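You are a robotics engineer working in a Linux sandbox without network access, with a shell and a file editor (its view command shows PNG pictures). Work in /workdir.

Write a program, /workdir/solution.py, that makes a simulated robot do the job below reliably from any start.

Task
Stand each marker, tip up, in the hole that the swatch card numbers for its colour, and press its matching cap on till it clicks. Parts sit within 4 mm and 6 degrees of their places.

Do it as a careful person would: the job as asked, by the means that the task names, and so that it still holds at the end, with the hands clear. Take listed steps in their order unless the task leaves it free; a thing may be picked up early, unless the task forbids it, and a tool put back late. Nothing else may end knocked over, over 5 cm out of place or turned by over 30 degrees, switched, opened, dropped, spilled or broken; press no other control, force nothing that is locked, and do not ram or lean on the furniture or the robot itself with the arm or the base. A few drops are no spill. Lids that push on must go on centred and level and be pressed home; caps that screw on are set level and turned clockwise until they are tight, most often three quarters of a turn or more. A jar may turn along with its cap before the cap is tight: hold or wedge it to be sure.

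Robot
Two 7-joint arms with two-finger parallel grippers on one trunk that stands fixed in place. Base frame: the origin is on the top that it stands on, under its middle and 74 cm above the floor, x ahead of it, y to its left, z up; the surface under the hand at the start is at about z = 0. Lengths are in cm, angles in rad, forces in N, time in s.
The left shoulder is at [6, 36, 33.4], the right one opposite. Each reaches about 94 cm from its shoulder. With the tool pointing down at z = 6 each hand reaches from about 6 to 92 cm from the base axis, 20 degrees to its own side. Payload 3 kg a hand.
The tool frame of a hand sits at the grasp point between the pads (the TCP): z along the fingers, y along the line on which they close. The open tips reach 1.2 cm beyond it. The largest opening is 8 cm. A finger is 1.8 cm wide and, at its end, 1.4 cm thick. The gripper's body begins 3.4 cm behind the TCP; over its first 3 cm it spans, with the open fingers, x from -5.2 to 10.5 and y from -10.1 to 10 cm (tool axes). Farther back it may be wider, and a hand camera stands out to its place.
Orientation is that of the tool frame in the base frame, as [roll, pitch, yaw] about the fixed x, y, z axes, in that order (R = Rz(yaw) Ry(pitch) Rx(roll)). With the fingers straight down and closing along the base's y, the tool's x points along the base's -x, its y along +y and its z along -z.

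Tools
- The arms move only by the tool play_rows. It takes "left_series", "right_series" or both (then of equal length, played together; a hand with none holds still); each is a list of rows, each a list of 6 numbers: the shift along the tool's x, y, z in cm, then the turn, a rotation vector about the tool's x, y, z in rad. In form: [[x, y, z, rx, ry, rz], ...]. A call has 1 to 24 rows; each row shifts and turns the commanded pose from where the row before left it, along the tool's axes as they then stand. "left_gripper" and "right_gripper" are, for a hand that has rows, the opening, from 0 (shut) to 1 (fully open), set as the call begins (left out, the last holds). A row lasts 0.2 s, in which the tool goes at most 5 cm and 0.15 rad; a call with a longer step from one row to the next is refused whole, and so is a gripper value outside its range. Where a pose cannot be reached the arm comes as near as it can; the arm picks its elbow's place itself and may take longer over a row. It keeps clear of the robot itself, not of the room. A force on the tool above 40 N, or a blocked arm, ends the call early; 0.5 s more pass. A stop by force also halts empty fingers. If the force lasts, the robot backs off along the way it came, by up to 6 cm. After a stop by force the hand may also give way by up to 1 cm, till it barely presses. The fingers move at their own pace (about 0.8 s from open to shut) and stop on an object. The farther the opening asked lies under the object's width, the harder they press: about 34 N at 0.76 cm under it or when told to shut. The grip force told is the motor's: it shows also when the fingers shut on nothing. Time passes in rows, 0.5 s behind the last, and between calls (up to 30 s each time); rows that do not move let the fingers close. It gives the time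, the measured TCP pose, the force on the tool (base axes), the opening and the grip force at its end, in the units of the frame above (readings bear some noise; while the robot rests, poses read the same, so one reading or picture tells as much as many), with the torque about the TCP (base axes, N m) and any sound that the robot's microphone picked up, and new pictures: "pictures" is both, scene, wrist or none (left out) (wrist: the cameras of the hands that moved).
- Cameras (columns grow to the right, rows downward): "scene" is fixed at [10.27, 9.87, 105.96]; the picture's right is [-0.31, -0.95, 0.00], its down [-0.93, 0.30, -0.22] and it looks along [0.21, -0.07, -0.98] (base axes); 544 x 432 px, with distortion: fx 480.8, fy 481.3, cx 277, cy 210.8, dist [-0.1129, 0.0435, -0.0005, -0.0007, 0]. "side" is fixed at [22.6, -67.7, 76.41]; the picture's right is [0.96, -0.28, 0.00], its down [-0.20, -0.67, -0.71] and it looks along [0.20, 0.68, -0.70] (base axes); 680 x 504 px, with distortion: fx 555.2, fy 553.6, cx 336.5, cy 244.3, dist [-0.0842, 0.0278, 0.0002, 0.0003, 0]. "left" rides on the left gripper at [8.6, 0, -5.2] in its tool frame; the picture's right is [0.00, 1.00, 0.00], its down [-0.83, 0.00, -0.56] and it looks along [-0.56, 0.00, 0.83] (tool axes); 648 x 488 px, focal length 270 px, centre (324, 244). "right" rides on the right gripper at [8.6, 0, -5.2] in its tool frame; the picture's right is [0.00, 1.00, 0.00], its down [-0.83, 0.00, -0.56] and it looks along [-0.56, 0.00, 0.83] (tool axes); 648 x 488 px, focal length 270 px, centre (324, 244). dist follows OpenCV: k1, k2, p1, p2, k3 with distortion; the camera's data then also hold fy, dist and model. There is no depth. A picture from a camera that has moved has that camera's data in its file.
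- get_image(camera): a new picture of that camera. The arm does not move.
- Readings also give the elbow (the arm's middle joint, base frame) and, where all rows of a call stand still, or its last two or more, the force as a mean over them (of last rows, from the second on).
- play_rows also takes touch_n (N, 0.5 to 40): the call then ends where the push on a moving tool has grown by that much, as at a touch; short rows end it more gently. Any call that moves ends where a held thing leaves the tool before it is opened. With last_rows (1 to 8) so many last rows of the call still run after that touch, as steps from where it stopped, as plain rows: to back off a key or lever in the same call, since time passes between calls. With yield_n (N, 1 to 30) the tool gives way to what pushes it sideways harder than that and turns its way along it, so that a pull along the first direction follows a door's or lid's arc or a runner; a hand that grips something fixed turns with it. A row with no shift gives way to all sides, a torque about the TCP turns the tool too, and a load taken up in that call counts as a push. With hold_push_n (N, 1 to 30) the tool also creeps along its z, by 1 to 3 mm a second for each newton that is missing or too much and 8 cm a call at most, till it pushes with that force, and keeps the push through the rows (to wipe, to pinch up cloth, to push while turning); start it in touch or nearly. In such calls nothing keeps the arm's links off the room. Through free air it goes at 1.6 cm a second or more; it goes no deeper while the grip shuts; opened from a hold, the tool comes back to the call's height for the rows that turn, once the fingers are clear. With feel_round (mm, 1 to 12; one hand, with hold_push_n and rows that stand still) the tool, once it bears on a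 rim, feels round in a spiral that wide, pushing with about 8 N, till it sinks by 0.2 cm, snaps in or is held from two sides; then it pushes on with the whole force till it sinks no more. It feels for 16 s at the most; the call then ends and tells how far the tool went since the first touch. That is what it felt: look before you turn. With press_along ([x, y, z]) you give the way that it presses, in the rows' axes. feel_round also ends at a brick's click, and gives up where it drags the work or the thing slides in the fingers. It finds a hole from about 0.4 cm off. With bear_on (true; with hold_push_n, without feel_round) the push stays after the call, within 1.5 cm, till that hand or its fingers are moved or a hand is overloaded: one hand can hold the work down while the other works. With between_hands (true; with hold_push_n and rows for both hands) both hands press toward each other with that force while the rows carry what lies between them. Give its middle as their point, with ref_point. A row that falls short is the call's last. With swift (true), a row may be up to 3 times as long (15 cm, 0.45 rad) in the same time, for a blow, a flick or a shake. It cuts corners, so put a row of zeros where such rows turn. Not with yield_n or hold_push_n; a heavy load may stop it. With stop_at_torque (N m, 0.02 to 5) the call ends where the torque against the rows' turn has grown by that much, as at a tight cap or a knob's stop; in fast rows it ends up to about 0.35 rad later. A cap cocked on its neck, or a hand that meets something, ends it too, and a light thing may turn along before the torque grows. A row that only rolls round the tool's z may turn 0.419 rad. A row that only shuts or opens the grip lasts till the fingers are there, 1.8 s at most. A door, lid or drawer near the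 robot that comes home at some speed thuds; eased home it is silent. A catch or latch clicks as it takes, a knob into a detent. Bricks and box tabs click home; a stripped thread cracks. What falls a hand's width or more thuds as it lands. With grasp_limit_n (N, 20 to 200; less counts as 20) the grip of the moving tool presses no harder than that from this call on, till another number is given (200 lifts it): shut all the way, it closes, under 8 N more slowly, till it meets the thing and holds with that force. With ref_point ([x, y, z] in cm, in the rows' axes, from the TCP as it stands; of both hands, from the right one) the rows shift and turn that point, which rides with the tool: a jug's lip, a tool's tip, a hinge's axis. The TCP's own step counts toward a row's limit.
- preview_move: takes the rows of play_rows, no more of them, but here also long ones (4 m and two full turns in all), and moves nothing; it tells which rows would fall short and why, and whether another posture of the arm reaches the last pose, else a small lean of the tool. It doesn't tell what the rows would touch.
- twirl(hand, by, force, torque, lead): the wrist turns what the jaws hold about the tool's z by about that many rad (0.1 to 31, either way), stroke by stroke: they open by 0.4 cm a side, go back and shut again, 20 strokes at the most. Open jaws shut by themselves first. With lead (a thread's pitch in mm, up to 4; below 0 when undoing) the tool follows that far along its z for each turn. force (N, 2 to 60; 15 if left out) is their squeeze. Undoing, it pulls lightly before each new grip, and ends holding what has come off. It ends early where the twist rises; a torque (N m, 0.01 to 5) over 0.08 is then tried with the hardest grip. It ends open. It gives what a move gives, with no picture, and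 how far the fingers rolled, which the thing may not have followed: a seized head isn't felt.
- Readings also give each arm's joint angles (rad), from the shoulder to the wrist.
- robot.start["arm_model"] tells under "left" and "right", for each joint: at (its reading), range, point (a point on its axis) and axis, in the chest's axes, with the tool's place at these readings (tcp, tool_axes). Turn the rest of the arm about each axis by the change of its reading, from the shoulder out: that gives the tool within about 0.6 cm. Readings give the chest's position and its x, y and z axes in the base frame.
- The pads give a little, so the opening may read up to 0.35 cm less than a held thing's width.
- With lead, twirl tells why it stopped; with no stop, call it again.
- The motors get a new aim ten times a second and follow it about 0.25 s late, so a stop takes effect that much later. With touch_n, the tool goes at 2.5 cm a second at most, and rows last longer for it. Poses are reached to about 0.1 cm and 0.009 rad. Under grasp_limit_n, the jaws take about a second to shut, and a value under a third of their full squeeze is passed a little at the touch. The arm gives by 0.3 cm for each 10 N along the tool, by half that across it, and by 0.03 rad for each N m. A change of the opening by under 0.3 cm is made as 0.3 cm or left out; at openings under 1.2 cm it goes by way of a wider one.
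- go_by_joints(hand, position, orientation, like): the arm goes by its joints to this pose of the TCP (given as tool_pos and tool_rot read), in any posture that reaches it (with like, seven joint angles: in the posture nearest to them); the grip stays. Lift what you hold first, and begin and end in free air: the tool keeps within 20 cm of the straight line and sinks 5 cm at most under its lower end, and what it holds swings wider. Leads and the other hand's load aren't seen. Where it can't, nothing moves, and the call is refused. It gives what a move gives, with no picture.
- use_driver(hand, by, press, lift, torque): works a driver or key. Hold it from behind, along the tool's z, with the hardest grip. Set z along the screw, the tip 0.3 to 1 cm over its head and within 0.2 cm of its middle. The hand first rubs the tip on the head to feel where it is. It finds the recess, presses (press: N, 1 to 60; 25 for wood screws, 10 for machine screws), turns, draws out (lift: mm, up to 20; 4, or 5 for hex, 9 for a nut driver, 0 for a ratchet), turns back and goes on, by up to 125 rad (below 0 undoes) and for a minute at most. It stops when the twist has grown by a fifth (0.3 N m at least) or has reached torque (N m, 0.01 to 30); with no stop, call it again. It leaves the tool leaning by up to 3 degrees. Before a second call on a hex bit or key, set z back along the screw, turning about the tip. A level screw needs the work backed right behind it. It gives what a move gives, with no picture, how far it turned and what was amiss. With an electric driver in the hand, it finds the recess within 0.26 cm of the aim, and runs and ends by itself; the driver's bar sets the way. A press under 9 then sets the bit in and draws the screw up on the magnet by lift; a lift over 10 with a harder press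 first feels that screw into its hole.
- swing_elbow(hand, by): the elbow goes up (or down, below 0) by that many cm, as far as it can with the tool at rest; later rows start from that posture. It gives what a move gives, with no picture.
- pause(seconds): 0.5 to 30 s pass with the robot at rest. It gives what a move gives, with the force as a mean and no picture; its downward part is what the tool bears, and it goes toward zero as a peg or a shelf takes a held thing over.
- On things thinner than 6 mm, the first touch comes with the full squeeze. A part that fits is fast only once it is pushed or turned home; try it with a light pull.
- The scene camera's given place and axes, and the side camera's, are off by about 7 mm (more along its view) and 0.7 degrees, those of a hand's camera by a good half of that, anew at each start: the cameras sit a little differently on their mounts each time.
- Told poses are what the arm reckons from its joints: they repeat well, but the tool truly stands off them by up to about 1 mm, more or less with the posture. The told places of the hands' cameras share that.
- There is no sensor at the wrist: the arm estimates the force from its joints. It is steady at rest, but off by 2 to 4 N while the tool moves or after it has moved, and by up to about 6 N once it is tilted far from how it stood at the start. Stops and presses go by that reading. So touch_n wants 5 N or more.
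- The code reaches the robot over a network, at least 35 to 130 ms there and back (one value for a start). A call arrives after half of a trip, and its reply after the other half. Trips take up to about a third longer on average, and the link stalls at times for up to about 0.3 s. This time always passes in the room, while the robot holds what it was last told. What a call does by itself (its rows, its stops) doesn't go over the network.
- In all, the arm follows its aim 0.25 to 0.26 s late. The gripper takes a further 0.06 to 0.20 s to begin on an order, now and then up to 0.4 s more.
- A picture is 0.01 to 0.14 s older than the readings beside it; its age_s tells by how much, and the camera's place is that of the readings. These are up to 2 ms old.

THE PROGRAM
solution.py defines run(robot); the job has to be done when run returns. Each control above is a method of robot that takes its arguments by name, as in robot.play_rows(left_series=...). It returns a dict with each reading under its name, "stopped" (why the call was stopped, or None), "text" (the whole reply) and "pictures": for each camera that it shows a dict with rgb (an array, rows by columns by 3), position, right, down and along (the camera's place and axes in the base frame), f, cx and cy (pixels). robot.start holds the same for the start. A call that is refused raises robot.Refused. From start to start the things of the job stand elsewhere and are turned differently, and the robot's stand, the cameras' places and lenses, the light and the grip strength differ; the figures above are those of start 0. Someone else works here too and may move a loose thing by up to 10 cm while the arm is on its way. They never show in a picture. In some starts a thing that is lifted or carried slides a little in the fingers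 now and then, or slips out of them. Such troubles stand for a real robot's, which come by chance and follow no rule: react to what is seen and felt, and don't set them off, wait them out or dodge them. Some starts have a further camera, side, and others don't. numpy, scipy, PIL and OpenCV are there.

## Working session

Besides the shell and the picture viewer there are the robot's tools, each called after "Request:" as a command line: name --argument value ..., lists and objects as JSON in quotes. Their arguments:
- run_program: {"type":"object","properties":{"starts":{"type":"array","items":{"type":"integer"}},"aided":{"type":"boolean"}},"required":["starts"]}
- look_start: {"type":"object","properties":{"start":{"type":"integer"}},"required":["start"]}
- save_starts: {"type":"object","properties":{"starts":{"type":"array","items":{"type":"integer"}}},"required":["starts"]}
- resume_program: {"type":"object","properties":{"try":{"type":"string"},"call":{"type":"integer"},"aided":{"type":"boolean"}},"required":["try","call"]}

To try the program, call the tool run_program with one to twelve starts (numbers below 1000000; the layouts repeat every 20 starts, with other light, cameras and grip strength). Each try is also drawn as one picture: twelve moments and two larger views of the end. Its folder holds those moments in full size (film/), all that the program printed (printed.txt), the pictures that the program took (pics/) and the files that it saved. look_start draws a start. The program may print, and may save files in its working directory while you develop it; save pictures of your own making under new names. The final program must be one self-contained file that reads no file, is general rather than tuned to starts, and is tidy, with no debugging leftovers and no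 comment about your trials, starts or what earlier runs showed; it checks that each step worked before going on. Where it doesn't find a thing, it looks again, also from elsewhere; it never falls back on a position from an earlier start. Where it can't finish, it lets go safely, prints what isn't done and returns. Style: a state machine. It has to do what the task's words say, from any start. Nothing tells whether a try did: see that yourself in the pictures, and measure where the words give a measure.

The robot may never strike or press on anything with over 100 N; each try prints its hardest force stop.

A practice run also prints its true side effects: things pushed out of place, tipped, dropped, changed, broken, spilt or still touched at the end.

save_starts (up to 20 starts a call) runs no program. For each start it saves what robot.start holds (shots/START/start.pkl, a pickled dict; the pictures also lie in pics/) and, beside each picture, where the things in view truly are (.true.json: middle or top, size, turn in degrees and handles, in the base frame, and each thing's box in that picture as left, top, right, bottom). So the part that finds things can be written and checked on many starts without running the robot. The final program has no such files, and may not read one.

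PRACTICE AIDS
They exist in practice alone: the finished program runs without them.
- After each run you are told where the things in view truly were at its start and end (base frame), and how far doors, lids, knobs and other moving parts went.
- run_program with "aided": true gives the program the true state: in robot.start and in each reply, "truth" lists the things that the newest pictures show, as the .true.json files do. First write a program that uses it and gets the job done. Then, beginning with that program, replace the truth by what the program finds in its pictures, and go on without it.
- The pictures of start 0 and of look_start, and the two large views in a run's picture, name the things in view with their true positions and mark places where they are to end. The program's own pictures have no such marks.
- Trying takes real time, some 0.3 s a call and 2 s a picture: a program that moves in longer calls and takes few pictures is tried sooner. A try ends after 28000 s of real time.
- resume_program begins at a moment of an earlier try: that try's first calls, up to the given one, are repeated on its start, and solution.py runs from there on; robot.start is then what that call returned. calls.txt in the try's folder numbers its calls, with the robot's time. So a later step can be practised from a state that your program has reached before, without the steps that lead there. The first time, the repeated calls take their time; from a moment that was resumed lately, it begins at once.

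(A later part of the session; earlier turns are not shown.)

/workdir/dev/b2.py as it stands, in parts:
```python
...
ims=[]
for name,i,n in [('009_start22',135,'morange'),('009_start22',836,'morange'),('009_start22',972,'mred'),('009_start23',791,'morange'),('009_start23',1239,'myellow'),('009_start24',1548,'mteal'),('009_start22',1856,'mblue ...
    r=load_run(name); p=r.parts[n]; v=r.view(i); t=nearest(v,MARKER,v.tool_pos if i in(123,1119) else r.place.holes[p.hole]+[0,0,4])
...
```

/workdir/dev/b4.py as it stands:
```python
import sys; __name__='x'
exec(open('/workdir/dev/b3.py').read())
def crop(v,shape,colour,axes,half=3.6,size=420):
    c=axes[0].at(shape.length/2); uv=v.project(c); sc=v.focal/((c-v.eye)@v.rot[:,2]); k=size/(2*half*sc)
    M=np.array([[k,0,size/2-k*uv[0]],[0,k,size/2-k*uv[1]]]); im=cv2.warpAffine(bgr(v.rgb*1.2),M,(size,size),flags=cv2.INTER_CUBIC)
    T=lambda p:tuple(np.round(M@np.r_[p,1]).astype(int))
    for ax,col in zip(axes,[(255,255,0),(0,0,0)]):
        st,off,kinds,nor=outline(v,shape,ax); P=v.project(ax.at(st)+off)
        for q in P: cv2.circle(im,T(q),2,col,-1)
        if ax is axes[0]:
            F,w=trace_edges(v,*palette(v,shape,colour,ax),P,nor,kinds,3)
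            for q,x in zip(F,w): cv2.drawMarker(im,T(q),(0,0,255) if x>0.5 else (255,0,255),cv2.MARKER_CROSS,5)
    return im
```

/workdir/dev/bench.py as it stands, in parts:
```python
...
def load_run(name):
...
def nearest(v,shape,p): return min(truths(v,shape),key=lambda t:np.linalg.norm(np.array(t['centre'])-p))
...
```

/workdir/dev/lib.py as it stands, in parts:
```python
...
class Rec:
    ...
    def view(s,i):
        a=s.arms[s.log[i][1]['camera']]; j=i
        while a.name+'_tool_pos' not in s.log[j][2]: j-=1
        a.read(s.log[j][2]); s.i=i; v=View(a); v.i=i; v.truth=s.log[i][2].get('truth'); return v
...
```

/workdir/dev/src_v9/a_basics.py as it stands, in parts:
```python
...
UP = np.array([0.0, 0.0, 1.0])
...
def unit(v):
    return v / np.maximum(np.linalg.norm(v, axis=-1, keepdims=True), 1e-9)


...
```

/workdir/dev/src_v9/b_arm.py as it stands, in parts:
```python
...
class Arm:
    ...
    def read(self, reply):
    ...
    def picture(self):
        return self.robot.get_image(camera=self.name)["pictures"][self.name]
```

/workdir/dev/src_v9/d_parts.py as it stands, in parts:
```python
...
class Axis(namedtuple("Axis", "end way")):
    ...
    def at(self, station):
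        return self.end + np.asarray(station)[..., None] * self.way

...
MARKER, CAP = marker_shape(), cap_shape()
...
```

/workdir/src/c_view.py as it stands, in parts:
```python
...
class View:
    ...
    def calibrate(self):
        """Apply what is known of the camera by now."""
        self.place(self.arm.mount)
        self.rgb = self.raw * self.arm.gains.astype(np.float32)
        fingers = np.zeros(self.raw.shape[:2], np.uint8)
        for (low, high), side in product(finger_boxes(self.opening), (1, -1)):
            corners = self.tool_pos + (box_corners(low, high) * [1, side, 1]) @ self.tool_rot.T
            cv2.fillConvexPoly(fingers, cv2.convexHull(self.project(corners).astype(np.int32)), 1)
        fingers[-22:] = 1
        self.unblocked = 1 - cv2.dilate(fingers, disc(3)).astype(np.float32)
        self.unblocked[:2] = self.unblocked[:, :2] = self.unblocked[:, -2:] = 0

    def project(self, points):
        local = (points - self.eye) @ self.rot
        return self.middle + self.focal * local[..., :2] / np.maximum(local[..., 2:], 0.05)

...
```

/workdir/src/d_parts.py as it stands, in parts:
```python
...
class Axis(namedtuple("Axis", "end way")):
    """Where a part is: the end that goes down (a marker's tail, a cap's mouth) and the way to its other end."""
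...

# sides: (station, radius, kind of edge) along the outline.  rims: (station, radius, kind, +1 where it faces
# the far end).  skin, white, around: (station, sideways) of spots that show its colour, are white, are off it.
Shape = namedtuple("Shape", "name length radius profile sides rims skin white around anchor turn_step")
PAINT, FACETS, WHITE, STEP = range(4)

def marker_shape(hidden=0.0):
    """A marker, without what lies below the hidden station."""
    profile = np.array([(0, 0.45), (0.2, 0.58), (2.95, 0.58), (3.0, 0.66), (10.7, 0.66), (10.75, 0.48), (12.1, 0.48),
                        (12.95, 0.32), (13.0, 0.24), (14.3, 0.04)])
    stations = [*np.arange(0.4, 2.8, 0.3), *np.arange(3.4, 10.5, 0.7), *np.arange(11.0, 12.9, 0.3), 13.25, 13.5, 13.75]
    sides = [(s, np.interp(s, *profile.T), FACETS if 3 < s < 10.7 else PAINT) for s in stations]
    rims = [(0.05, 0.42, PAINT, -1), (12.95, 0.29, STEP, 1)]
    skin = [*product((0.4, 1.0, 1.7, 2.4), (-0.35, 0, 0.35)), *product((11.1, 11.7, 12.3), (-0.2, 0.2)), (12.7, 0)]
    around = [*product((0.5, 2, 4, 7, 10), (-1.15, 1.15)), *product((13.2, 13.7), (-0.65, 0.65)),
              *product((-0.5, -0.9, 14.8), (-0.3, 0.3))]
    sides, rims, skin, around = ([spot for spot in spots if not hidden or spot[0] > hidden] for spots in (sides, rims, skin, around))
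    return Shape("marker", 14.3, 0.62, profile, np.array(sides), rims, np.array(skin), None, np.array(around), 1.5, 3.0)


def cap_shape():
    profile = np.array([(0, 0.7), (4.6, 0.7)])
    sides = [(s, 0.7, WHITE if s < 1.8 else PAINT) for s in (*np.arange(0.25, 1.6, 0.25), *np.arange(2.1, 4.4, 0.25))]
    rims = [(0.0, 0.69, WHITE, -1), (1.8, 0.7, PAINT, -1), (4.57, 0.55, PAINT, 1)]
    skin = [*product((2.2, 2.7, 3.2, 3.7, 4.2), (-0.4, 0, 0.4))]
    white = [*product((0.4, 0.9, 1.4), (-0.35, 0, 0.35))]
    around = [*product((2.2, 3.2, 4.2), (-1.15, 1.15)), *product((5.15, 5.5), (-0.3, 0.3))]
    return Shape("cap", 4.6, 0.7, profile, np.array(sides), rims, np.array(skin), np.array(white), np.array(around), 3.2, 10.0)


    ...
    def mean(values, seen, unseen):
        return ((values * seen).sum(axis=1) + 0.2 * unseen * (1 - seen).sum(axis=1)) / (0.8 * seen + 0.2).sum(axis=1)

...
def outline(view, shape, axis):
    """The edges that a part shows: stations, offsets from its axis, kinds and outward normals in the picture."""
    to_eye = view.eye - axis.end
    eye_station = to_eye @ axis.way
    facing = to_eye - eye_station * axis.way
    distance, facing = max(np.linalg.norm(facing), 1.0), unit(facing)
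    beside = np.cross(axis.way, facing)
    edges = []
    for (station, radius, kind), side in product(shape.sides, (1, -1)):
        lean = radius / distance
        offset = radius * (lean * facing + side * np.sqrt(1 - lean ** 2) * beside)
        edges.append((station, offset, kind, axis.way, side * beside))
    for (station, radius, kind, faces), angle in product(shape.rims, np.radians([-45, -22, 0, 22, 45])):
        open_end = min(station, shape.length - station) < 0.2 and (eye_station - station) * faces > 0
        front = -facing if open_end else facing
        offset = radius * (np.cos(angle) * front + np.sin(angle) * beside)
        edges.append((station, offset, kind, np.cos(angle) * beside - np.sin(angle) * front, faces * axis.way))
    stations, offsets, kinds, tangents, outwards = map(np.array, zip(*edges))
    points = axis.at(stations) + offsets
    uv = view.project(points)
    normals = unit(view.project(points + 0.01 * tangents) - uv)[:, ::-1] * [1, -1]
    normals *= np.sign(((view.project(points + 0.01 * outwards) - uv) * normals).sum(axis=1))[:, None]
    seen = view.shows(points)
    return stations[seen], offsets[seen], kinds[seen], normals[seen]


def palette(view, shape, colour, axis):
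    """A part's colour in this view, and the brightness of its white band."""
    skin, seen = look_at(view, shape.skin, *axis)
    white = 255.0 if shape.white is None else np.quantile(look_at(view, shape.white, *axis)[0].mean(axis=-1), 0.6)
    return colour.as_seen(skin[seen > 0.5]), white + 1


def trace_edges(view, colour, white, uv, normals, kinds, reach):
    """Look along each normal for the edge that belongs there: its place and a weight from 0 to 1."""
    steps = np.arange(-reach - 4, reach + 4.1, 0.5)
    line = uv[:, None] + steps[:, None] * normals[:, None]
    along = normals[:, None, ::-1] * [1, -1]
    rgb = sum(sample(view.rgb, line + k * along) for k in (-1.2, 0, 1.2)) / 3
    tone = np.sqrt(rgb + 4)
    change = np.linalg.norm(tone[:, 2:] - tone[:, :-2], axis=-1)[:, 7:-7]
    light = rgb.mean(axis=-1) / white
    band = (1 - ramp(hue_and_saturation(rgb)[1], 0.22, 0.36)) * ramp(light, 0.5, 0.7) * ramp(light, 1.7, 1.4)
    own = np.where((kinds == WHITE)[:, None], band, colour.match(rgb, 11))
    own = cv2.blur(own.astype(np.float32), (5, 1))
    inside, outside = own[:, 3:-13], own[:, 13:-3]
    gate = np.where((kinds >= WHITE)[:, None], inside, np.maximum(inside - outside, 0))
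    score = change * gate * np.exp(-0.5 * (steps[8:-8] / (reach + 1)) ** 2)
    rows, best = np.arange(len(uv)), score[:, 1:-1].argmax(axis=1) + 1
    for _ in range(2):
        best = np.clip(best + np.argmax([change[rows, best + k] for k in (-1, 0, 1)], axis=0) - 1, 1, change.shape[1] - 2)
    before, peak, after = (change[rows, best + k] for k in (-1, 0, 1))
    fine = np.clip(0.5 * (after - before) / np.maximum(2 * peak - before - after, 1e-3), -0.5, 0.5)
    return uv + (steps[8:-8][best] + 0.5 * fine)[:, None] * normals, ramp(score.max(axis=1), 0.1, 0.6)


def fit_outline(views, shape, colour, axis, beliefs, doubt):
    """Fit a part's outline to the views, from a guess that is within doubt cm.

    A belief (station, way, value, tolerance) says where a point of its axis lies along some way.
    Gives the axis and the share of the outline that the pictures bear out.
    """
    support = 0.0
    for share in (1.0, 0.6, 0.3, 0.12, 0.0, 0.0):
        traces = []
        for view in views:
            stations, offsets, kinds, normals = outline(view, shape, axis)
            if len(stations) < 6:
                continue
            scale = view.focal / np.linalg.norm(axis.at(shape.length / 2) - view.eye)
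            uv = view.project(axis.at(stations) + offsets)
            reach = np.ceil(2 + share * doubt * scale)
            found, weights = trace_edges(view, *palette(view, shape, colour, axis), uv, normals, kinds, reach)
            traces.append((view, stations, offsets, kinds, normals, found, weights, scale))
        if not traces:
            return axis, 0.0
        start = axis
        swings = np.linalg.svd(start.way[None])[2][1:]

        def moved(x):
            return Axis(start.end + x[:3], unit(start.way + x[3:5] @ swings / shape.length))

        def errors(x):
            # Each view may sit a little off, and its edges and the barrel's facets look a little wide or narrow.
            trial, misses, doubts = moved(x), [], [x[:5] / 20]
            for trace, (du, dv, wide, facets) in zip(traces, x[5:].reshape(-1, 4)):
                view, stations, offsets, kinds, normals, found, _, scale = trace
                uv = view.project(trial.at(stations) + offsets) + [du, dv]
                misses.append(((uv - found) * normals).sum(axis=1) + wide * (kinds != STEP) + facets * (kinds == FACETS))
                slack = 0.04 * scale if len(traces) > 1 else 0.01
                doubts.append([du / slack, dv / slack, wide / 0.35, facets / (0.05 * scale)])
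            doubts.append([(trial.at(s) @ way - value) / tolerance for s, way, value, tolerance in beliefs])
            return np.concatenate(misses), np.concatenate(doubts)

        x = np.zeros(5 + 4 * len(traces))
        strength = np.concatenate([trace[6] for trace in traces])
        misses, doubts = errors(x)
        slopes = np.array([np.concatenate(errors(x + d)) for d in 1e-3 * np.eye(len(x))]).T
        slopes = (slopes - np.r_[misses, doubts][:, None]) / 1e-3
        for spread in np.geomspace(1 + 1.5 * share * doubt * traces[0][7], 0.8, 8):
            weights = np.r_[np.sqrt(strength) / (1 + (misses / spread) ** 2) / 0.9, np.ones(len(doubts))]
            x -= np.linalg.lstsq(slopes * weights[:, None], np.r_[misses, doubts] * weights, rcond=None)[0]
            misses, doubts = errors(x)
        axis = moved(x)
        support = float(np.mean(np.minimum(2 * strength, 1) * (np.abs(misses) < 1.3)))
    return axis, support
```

View /workdir/dev/m_held.png

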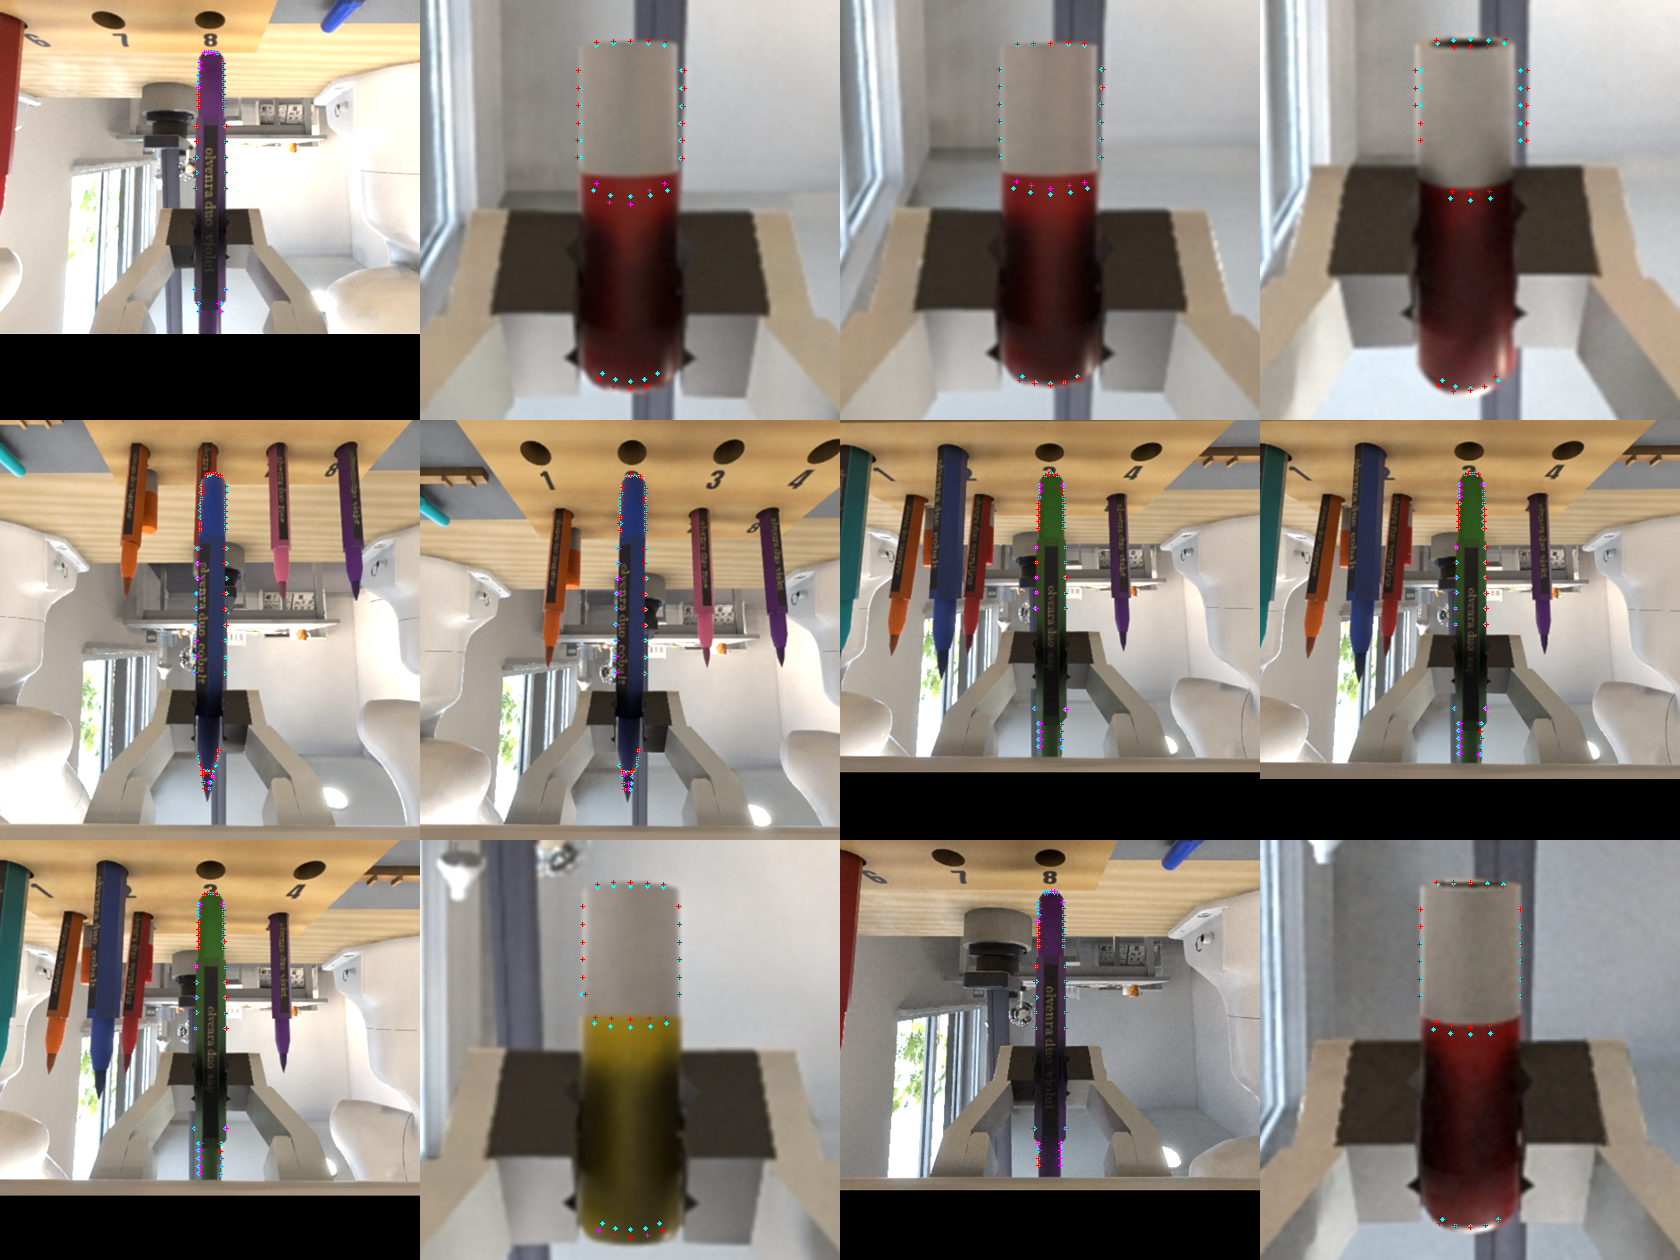

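```bash
cd /workdir; cat > dev/b7.py <<'E'
__name__='x'; exec(open('/workdir/dev/b4.py').read())
ims=[]
def crop2(v,shape,colour,ax):
    ims=[]
    for st in (1.6,11.3):
        c=ax.at(st); uv=v.project(c); k=5; M=np.array([[k,0,140-k*uv[0]],[0,k,300-k*uv[1]]]); im=cv2.warpAffine(bgr(v.rgb*1.5),M,(280,600),flags=cv2.INTER_CUBIC)
        T=lambda p:tuple(np.round(M@np.r_[p,1]).astype(int))
        s_,off,kinds,nor=outline(v,shape,ax); P=v.project(ax.at(s_)+off)
        F,w=trace_edges(v,*palette(v,shape,colour,ax),P,nor,kinds,3)
        for q in P: cv2.circle(im,T(q),2,(255,255,0),-1)
        for q,x in zip(F,w): cv2.drawMarker(im,T(q),(0,255,0) if x>0.5 else (255,0,255),cv2.MARKER_CROSS,7)
        ims.append(im)
    return np.vstack(ims)
for name,i,n in (('009_start24',587,'mpink'),('009_start24',589,'mpink'),('009_start23',202,'mviolet'),('009_start20',1151,'mgreen'),('009_start20',1093,'mblue'),('009_start20',88,'mred')):
    r=load_run(name); p=r.parts[n]; v=r.view(i); t=nearest(v,MARKER,v.tool_pos); A=Axis(np.array(t['centre'])-7.15*UP,UP)
    print(n,t['tilt'],palette(v,MARKER,p.colour,A),p.colour); ims.append(crop2(v,MARKER,p.colour,A))
cv2.imwrite('dev/m1.png',np.hstack(ims))
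E
python3 dev/b7.py
```

```text
mpink 0 (Colour(hue=np.float64(349.72056754259995), saturation=np.float32(0.52095604)), 256.0) Colour(hue=np.float64(338.6743656806275), saturation=np.float64(0.4923745095729828))
mpink 1 (Colour(hue=np.float64(351.6037511524939), saturation=np.float32(0.537092)), 256.0) Colour(hue=np.float64(338.6743656806275), saturation=np.float64(0.4923745095729828))
mviolet 1 (Colour(hue=np.float64(290.9150646492626), saturation=np.float32(0.4811253)), 256.0) Colour(hue=np.float64(275.6180119652772), saturation=np.float64(0.6115002036094666))
mgreen 2 (Colour(hue=np.float64(102.32607351561312), saturation=np.float32(0.6114768)), 256.0) Colour(hue=np.float64(107.7272429114811), saturation=np.float64(0.6447383463382721))
mblue 1 (Colour(hue=np.float64(231.31410212290558), saturation=np.float32(0.57402724)), 256.0) Colour(hue=np.float64(227.9235448878385), saturation=np.float64(0.7053636312484741))
mred 1 (Colour(hue=np.float64(3.5159137763952426), saturation=np.float32(0.765473)), 256.0) Colour(hue=np.float64(1.0273469431085454), saturation=np.float64(0.7610659599304199))
```

View /workdir/dev/m1.png

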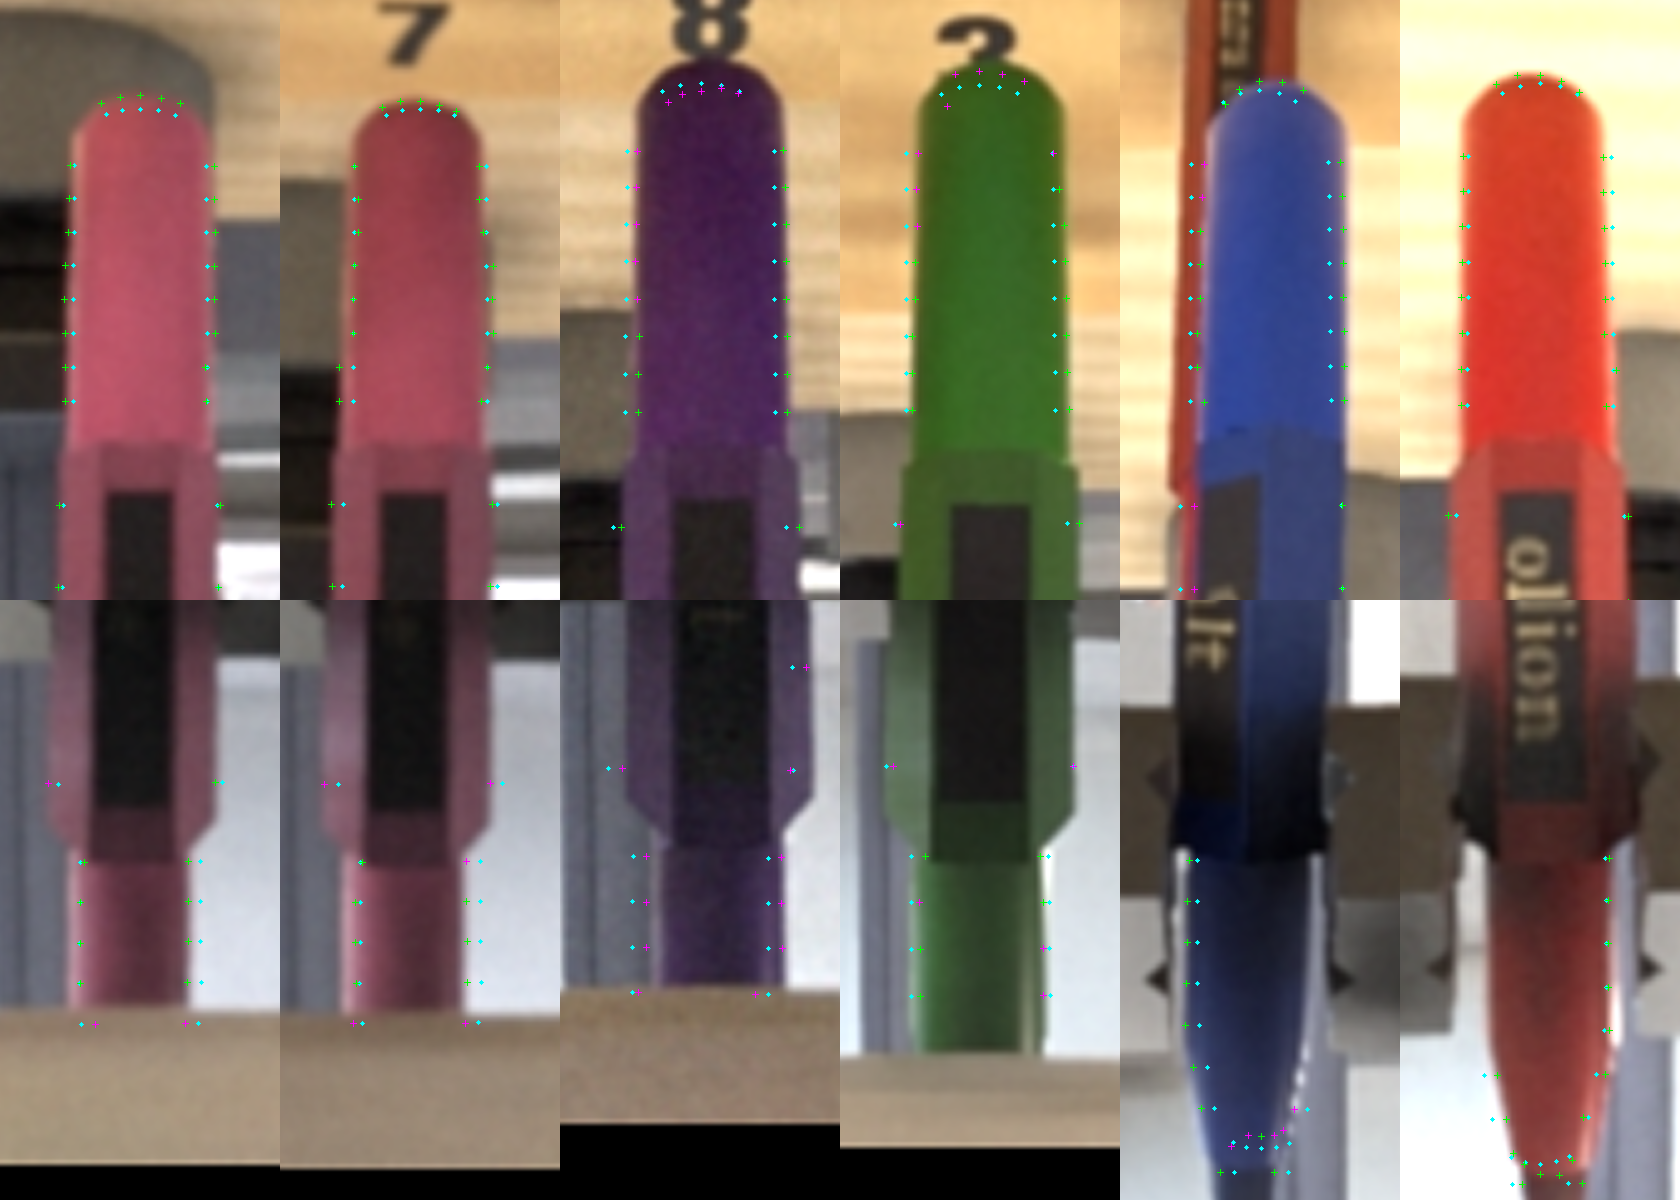

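```bash
cd /workdir; python3 - <<'E'
p='src/d_parts.py'; s=open(p).read()
s=s.replace('''# sides: (station, radius, kind of edge) along the outline.  rims: (station, radius, kind, +1 where it faces
# the far end).  skin, white, around: (station, sideways) of spots that show its colour, are white, are off it.''','''# sides: (station, radius, kind of edge, section) along the outline.  rims: (station, radius, kind, +1 where it
# faces the far end).  skin, white, around: (station, sideways) of spots that show its colour, are white, are off it.''')
s=s.replace('PAINT, FACETS, WHITE, STEP = range(4)','PAINT, WHITE, STEP = range(3)\nSECTIONS = 3')
s=s.replace('''FACETS if 3 < s < 10.7 else PAINT) for s in stations]''','''PAINT, np.searchsorted((3, 10.7), s)) for s in stations]''')
s=s.replace('''rims = [(0.05, 0.42, PAINT, -1), (12.95, 0.29, STEP, 1)]''','''rims = [(0.0, 0.45, PAINT, -1), (2.97, 0.6, STEP, -1), (10.72, 0.6, STEP, 1), (12.95, 0.29, STEP, 1)]''')
s=s.replace('''    sides = [(s, 0.7, WHITE if s < 1.8 else PAINT) for s in (*np.arange(0.25, 1.6, 0.25), *np.arange(2.1, 4.4, 0.25))]''','''    sides = [(s, 0.7, WHITE, 0) for s in np.arange(0.25, 1.6, 0.25)] + [(s, 0.7, PAINT, 1) for s in np.arange(2.1, 4.4, 0.25)]''')
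s=s.replace('''"""The edges that a part shows: stations, offsets from its axis, kinds and outward normals in the picture."""''','''"""The edges that a part shows: stations, offsets from its axis, kinds, sections and outward normals in the picture."""''')
s=s.replace('''    for (station, radius, kind), side in product(shape.sides, (1, -1)):''','''    for (station, radius, kind, section), side in product(shape.sides, (1, -1)):''')
s=s.replace('''edges.append((station, offset, kind, axis.way, side * beside))''','''edges.append((station, offset, kind, int(section), axis.way, side * beside))''')
s=s.replace('''        edges.append((station, offset, kind, np.cos(angle) * beside - np.sin(angle) * front, faces * axis.way))
    stations, offsets, kinds, tangents, outwards = map(np.array, zip(*edges))''','''        edges.append((station, offset, kind, -1, np.cos(angle) * beside - np.sin(angle) * front, faces * axis.way))
    stations, offsets, kinds, sections, tangents, outwards = map(np.array, zip(*edges))''')
s=s.replace('''    return stations[seen], offsets[seen], kinds[seen], normals[seen]''','''    return stations[seen], offsets[seen], kinds[seen], sections[seen], normals[seen]''')
s=s.replace('''    inside, outside = own[:, 3:-13], own[:, 13:-3]
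''','''    inside, outside = np.maximum(own[:, 3:-13], own[:, :-16]), own[:, 13:-3]
''')
a=s.index('def fit_outline')
s=s[:a]+'''def fit_outline(views, shape, colour, axis, beliefs, doubt):
    """Fit a part's outline to the views, from a guess that is within doubt cm.

    A belief (station, way, value, tolerance) says where a point of its axis lies along some way.
    Gives the axis and the share of the outline that the pictures bear out.
    """
    support, extras = 0.0, 3 + SECTIONS
    for share in (1.0, 0.6, 0.3, 0.12, 0.0, 0.0):
        traces = []
        for view in views:
            stations, offsets, kinds, sections, normals = outline(view, shape, axis)
            if len(stations) < 6:
                continue
            scale = view.focal / np.linalg.norm(axis.at(shape.length / 2) - view.eye)
            uv, reach = view.project(axis.at(stations) + offsets), np.ceil(2 + share * doubt * scale)
            found, weights = trace_edges(view, *palette(view, shape, colour, axis), uv, normals, kinds, reach)
            # Each view may sit a little off, and blur, facets and gleams make its edges look a little wide or narrow.
            biases = np.column_stack([normals, kinds != STEP, sections[:, None] == np.arange(SECTIONS)])
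            biases *= [*[0.04 * scale if len(views) > 1 else 0.01] * 2, 0.35, *[0.04 * scale] * SECTIONS]
            traces.append((view, stations, offsets, normals, found, biases, weights, kinds))
        if not traces:
            return axis, 0.0
        start = axis
        swings = np.linalg.svd(start.way[None])[2][1:]

        def moved(x):
            return Axis(start.end + x[:3], unit(start.way + x[3:5] @ swings / shape.length))

        def errors(x):
            trial = moved(x)
            misses = [((view.project(trial.at(stations) + offsets) - found) * normals).sum(axis=1) + biases @ extra
                      for (view, stations, offsets, normals, found, biases, *_), extra in zip(traces, x[5:].reshape(-1, extras))]
            doubts = [(trial.at(station) @ way - value) / tolerance for station, way, value, tolerance in beliefs]
            return np.concatenate([*misses, x[:5] / 20, x[5:], doubts])

        x = np.zeros(5 + extras * len(traces))
        strength, kinds = (np.concatenate([trace[i] for trace in traces]) for i in (6, 7))
        error, count = errors(x), len(strength)
        slopes = np.array([errors(x + step) - error for step in 1e-3 * np.eye(len(x))]).T / 1e-3
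        for spread in np.geomspace(1.5 * reach - 2, 0.8, 8):
            weights = np.ones(len(error))
            weights[:count] = np.sqrt(strength) / (1 + (error[:count] / spread) ** 2) / 0.9
            x -= np.linalg.lstsq(slopes * weights[:, None], error * weights, rcond=None)[0]
            error = errors(x)
        axis = moved(x)
        borne_out = np.minimum(2 * strength, 1) * (np.abs(error[:count]) < 1.3)
        support = float(np.average(borne_out, weights=np.where(kinds == STEP, 0.3, 1)))
    return axis, support
'''
open(p,'w').write(s)
p='src/c_view.py'; s=open(p).read(); s=s.replace('fingers[-22:] = 1','fingers[-26:] = 1'); open(p,'w').write(s)
p='dev/b4.py'; s=open(p).read(); s=s.replace('st,off,kinds,nor=','st,off,kinds,_,nor='); open(p,'w').write(s)
p='dev/b7.py'; s=open(p).read(); s=s.replace('s_,off,kinds,nor=','s_,off,kinds,_,nor='); open(p,'w').write(s)
E
cat > dev/b8.py <<'E'
# loose in-hand fit against truth
__name__='x'; exec(open('/workdir/dev/b4.py').read())
kind0=sys.argv[1]; E=[]; ims=[]
for name in R9:
    r=load_run(name)
    for i,kind,n,line in r.fits:
        p=r.parts[n]; L=p.shape.length/2
        if kind!='fit_held' or n[0]!=kind0: continue
        v=r.view(i); t=nearest(v,p.shape,v.tool_pos); c=np.array(t['centre']); st=v.tool_pos[2]-c[2]+L
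        ax=Axis(c-L*UP,UP); sw=v.tool_rot[:,1]; ac=np.cross(UP,sw); far=st-100
        B=[(st,sw,v.tool_pos@sw,0.1),(far,sw,v.tool_pos@sw,1.5),(st,ac,ax.at(st)@ac,0.15),(far,ac,ax.at(far)@ac,20),(st,UP,ax.at(st)[2],1.2)]
        a,sup=fit_outline([v],p.shape,p.colour,ax,B,0.5); tl=np.degrees(np.arcsin(a.way@ac)); e=a.at(L)-c
        E.append([*e,tl,t['tilt'],sup]); print(name[-2:],i,n,'%.2f'%sup,e,'%.0f/%d'%(tl,t['tilt']))
E=np.array(E); e=E[E[:,4]<2]; print(len(e),e.mean(0),e.std(0))
E
export OMP_NUM_THREADS=1; (python3 dev/b8.py m > dev/o1.txt 2>&1 &  python3 dev/b8.py c > dev/o2.txt 2>&1; wait); paste <(cut -c1-50 dev/o1.txt | tr -s ' ') <(cut -c1-50 dev/o2.txt| tr -s ' '); tail -n1 dev/o1.txt; tail -n1 dev/o2.txt
```

```text
20 88 mred 0.90 [ 0.06 -0.02 0.06] -0/1	20 638 corange 0.61 [-0.04 -0.07 0.09] 6/17
20 90 mred 0.85 [ 0.1 0.01 -0.03] 0/1	20 640 corange 0.96 [ 0.06 0.03 -0.02] 17/18
20 112 morange 0.97 [ 0.06 0.03 -0.01] -0/0	20 738 corange 0.81 [-0.03 0.03 -0.01] 2/18
20 114 morange 0.96 [0.03 0.02 0.01] -0/0	20 740 corange 1.00 [-0.02 0.07 -0.01] 17/18
20 136 mviolet 0.86 [0.01 0.09 0.06] -0/0	20 924 cred 1.00 [ 0.06 -0.02 0. ] 12/15
20 138 mviolet 0.61 [0.01 0.02 0.04] -0/0	20 926 cred 1.00 [ 0.1 0.06 -0.07] 17/19
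20 389 mpink 0.98 [ 0.07 -0. -0.01] 0/1	20 1028 cred 0.92 [-0.01 0.01 0.08] 3/4
20 391 mpink 0.92 [0.17 0.02 0.44] -6/1	20 1030 cred 0.79 [ 0.02 -0.04 0.06] 1/6
20 1093 mblue 0.69 [0.12 0.03 0.1 ] -0/1	20 1449 cteal 0.96 [-0.01 0.01 -0.04] 15/16
20 1095 mblue 0.76 [ 0.04 -0.01 -0. ] -1/2	20 1451 cteal 1.00 [0.03 0.04 0.01] 13/15
20 1100 mblue 0.70 [0.07 0.03 0.07] -2/2	20 1508 cyellow 0.96 [0.06 0.04 0.01] 14/16
20 1121 mteal 0.94 [0.07 0.07 0.05] 1/1	20 1510 cyellow 0.96 [0.03 0.02 0.01] 19/20
20 1123 mteal 0.90 [0.11 0.02 0.01] 1/1	20 1658 cblue 0.97 [ 0.03 0.1 -0.04] 12/14
20 1144 mgreen 0.85 [ 0.02 -0. 0.1 ] -1/0	20 1660 cblue 0.97 [-0.01 0.06 -0.01] 10/12
20 1146 mgreen 0.74 [ 0.03 -0.03 -0.01] -1/2	22 834 corange 0.93 [-0.02 -0. -0.01] 1/1
20 1151 mgreen 0.77 [ 0.07 -0.03 0.03] -2/2	22 836 corange 0.93 [-0.06 -0.04 -0.08] 1/1
20 1156 mgreen 0.77 [0.12 0.06 0.04] -1/1	22 840 corange 0.96 [ 0.01 0.02 -0.05] 2/1
20 1404 myellow 0.89 [0.07 0.02 0.08] -0/1	22 842 corange 0.96 [-0.02 -0.04 -0.08] 2/1
20 1406 myellow 0.90 [ 0.02 0.01 -0.02] -1/2	22 846 corange 0.92 [-0.07 0.07 -0.05] 1/0
20 1411 myellow 0.96 [0.07 0.01 0.03] -3/3	22 848 corange 0.92 [-0.03 0.06 -0.03] 1/1
22 99 mred 0.85 [ 0.01 -0.01 -0.04] -0/1	22 970 cred 0.88 [-0.03 -0.06 -0.02] 0/2
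22 101 mred 0.90 [ 0.05 0.04 -0.06] -1/2	22 972 cred 1.00 [ 0.04 -0.04 -0.11] 4/5
22 123 morange 0.93 [-0.04 0. -0.09] -0/0	22 976 cred 0.96 [ 0.03 0.04 -0.02] 6/6
22 125 morange 0.91 [-0.01 -0.03 -0.12] -3/3	22 978 cred 0.81 [ 0.07 -0.11 0.04] 0/7
22 130 morange 0.91 [-0.02 -0.02 -0.08] -3/3	22 982 cred 0.81 [ 0.09 -0.14 0.05] -2/6
22 152 mviolet 0.81 [ 0.04 0.02 -0.04] 1/1	22 984 cred 0.73 [ 0.07 -0.1 0.01] -1/6
22 154 mviolet 0.79 [ 0.06 -0.02 -0.1 ] 1/1	22 988 cred 0.73 [ 0.1 -0.07 -0.06] -3/5
22 496 mpink 0.91 [-0.05 0.03 -0.02] 0/1	22 990 cred 0.76 [ 0.13 -0.08 -0.05] -4/6
22 498 mpink 0.77 [-0.1 0.05 0.29] -8/1	22 994 cred 0.77 [ 0.1 -0.09 -0. ] -1/6
22 1095 mblue 0.91 [-0.01 0.01 -0.07] -1/1	22 1052 cred 0.96 [-0.02 0.02 0.01] 2/2
22 1097 mblue 0.89 [-0.01 0.04 -0.08] -0/1	22 1054 cred 0.64 [-0.01 -0.06 0.03] -0/4
22 1119 mteal 0.89 [ 0.03 0.03 -0. ] 1/1	22 1058 cred 1.00 [-0.14 0.02 0.01] 5/4
22 1121 mteal 0.89 [-0. 0.02 -0.05] 2/1	22 1060 cred 0.81 [-0.03 -0.04 0.02] 0/4
22 1143 mgreen 0.76 [-0.06 0.07 -0.1 ] 1/0	22 1680 cyellow 0.82 [ 0.1 0.01 -0.2 ] -11/6
22 1145 mgreen 0.85 [-0.05 0.09 0. ] 1/0	22 1682 cyellow 0.64 [ 0.32 -0. -0.01] -23/6
22 1543 myellow 0.90 [ 0.05 0.01 -0.01] -0/0	22 1740 cteal 0.67 [-0. -0. -0.05] -5/5
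22 1545 myellow 0.89 [ 0.06 0.05 -0.09] 0/1	22 1742 cteal 0.91 [-0.13 0.08 -0.07] 3/5
23 147 mred 0.90 [-0.03 -0.09 -0.08] 1/1	22 1746 cteal 0.68 [-0. -0.06 0.02] -4/5
23 149 mred 0.86 [-0.03 -0.06 -0.01] -1/2	22 1748 cteal 0.91 [-0.11 0.01 -0.04] 3/5
23 154 mred 0.88 [-0.01 -0.1 -0.04] -1/2	22 1752 cteal 0.71 [ 0.03 0.02 -0.05] -5/5
23 176 morange 0.99 [-0.01 -0.04 0.06] -0/0	22 1754 cteal 0.91 [-0.11 0.03 -0.11] 3/5
23 178 morange 0.97 [-0.04 -0. 0.03] -1/1	22 1854 cblue 0.96 [-0.01 -0.1 -0.08] 2/3
23 200 mviolet 0.64 [ 0.01 -0.09 0. ] -1/1	22 1856 cblue 0.94 [ 0.04 -0.12 -0.05] 0/1
23 202 mviolet 0.60 [ 0. -0.1 -0.09] -1/1	23 789 corange 0.96 [ 0.03 -0.04 -0.1 ] 1/2
23 486 mpink 0.74 [-0.08 -0.03 0.01] -0/0	23 791 corange 0.93 [ 0.1 0.01 -0.05] -1/1
23 488 mpink 0.83 [-0.08 -0.01 0. ] 0/1	23 795 corange 0.93 [ 0.07 -0.04 -0.04] 0/1
23 864 mteal 0.91 [-0. -0.1 -0.06] -0/1	23 797 corange 0.96 [ 0.06 -0.03 -0.12] 1/1
23 866 mteal 0.90 [ 0.03 -0.1 -0.06] 0/1	23 840 cred 1.00 [ 0.12 -0.03 -0.1 ] 2/3
23 887 mgreen 0.72 [-0.04 -0.03 0. ] -2/2	23 842 cred 0.96 [ 0.17 -0.01 -0.07] -2/1
23 889 mgreen 0.79 [-0.06 -0.07 0.02] -3/3	23 1237 cyellow 0.96 [-0.09 -0.12 -0.02] 3/3
23 1143 myellow 0.86 [ 0.02 -0.11 -0.05] -0/0	23 1239 cyellow 0.96 [-0.12 -0.04 -0.05] 0/1
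23 1145 myellow 0.89 [-0. -0.11 -0.01] -0/1	24 975 cred 0.97 [-0.02 -0.04 -0.11] 9/13
24 146 mred 0.93 [ 0.04 -0.03 0.13] -0/0	24 977 cred 0.83 [-0.05 -0.02 -0.05] 3/13
24 148 mred 0.88 [ 0.07 -0. 0.11] -3/1	24 981 cred 0.96 [ 0.01 0.02 -0.07] 9/11
24 170 morange 0.90 [-0.03 0.02 -0.06] 0/0	24 983 cred 0.96 [-0.02 -0.01 -0.09] 9/11
24 172 morange 0.93 [ 0.02 0.07 -0.1 ] -1/1	24 987 cred 0.93 [-0.05 0.02 -0.08] 8/10
24 194 mviolet 0.85 [ 0.07 -0.03 0.02] -0/0	24 989 cred 0.96 [-0.04 0.04 -0.15] 5/8
24 196 mviolet 0.75 [0.01 0.05 0.05] -0/0	24 993 cred 1.00 [ 0.02 0.06 -0.09] 6/8
24 587 mpink 0.90 [-0.01 0.03 0.32] -10/0	24 995 cred 0.86 [ 0.02 0.07 -0.06] 5/7
24 589 mpink 0.78 [0.13 0.09 0.37] -8/1	24 999 cred 0.95 [-0. 0.01 -0.12] 5/7
24 1165 mteal 0.89 [0.05 0.05 0.09] -1/1	24 1045 cred 0.76 [ 0.34 -0.13 0. ] -16/4
24 1167 mteal 0.83 [ 0.03 -0.01 0.09] -0/0	24 1047 cred 0.59 [ 0.18 -0.09 -0.01] -13/5
24 1190 mgreen 0.66 [ 0.02 0.02 -0. ] 0/0	24 1051 cred 0.44 [ 0.17 -0.03 -0.02] -13/5
24 1192 mgreen 0.69 [0.01 0.04 0. ] -1/0	24 1053 cred 0.73 [0.15 0.02 0.01] -13/4
51 [ 0.02 0.01 0.03 -0.69 0.61 0.85] [0.06 0.0	24 1057 cred 0.95 [-0.05 -0.02 -0.08] 2/4
	24 1059 cred 0.93 [-0.11 0.03 -0.07] 1/4
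	24 1063 cred 0.80 [ 0.18 0.01 -0. ] -14/3
	24 1065 cred 0.96 [-0.08 -0.02 -0.06] -1/3
	24 1069 cred 0.89 [ 0.04 0.06 -0.14] -3/2
	24 1141 corange 0.81 [-0.04 -0.02 0.07] 2/0
	24 1143 corange 0.93 [-0.05 -0.02 0.08] 2/0
	24 1546 cteal 0.85 [-0.04 0.06 0.02] 1/1
	24 1548 cteal 0.78 [0.03 0. 0.06] 2/1
	16 [ 0. -0.01 -0.03 0.84 0.81 0.92] [0.07 0.0
51 [ 0.02  0.01  0.03 -0.69  0.61  0.85] [0.06 0.05 0.11 2.3  0.49 0.09]
16 [ 0.   -0.01 -0.03  0.84  0.81  0.92] [0.07 0.04 0.06 1.   0.39 0.05]
```

```bash
cd /workdir; python3 - <<'E'
p='src/d_parts.py'; s=open(p).read()
s=s.replace('''        open_end = min(station, shape.length - station) < 0.2 and (eye_station - station) * faces > 0
        front = -facing if open_end else facing
''','''        end_on = kind == PAINT and min(station, shape.length - station) < 0.2 and (eye_station - station) * faces > 0
        front = -facing if end_on else facing
''')
open(p,'w').write(s)
E
cat > dev/b9.py <<'E'
__name__='x'; src=open('/workdir/dev/b7.py').read(); exec(src[:src.index('for name,i,n in')])
for name,i,n in (('009_start24',587,'mpink'),('009_start20',391,'mpink'),('009_start22',498,'mpink'),('009_start23',202,'mviolet'),('009_start24',1190,'mgreen')):
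    r=load_run(name); p=r.parts[n]; v=r.view(i); t=nearest(v,MARKER,v.tool_pos); L=7.15; c=np.array(t['centre']); st=v.tool_pos[2]-c[2]+L
    ax=Axis(c-L*UP,UP); sw=v.tool_rot[:,1]; ac=np.cross(UP,sw); far=st-100
    B=[(st,sw,v.tool_pos@sw,0.1),(far,sw,v.tool_pos@sw,1.5),(st,ac,ax.at(st)@ac,0.15),(far,ac,ax.at(far)@ac,20),(st,UP,ax.at(st)[2],1.2)]
    a,sup=fit_outline([v],p.shape,p.colour,ax,B,0.5); print(sup,a); ims.append(crop2(v,MARKER,p.colour,a))
cv2.imwrite('dev/m1.png',np.hstack(ims))
E
python3 dev/b9.py
```

```text
0.9041666666666668 Axis(end=array([25.94, -2.9 , 11.68]), way=array([-0.17,  0.  ,  0.98]))
0.9186961413242604 Axis(end=array([30.64, -2.94,  7.43]), way=array([-0.11,  0.01,  0.99]))
0.7701642480484707 Axis(end=array([25.57, -2.76,  7.41]), way=array([-0.14, -0.01,  0.99]))
0.5958874092571278 Axis(end=array([29.77, -2.68,  6.96]), way=array([-0.01, -0.  ,  1.  ]))
0.6569495201521252 Axis(end=array([29.77, -2.94, 11.15]), way=array([0.01, 0.01, 1.  ]))
```

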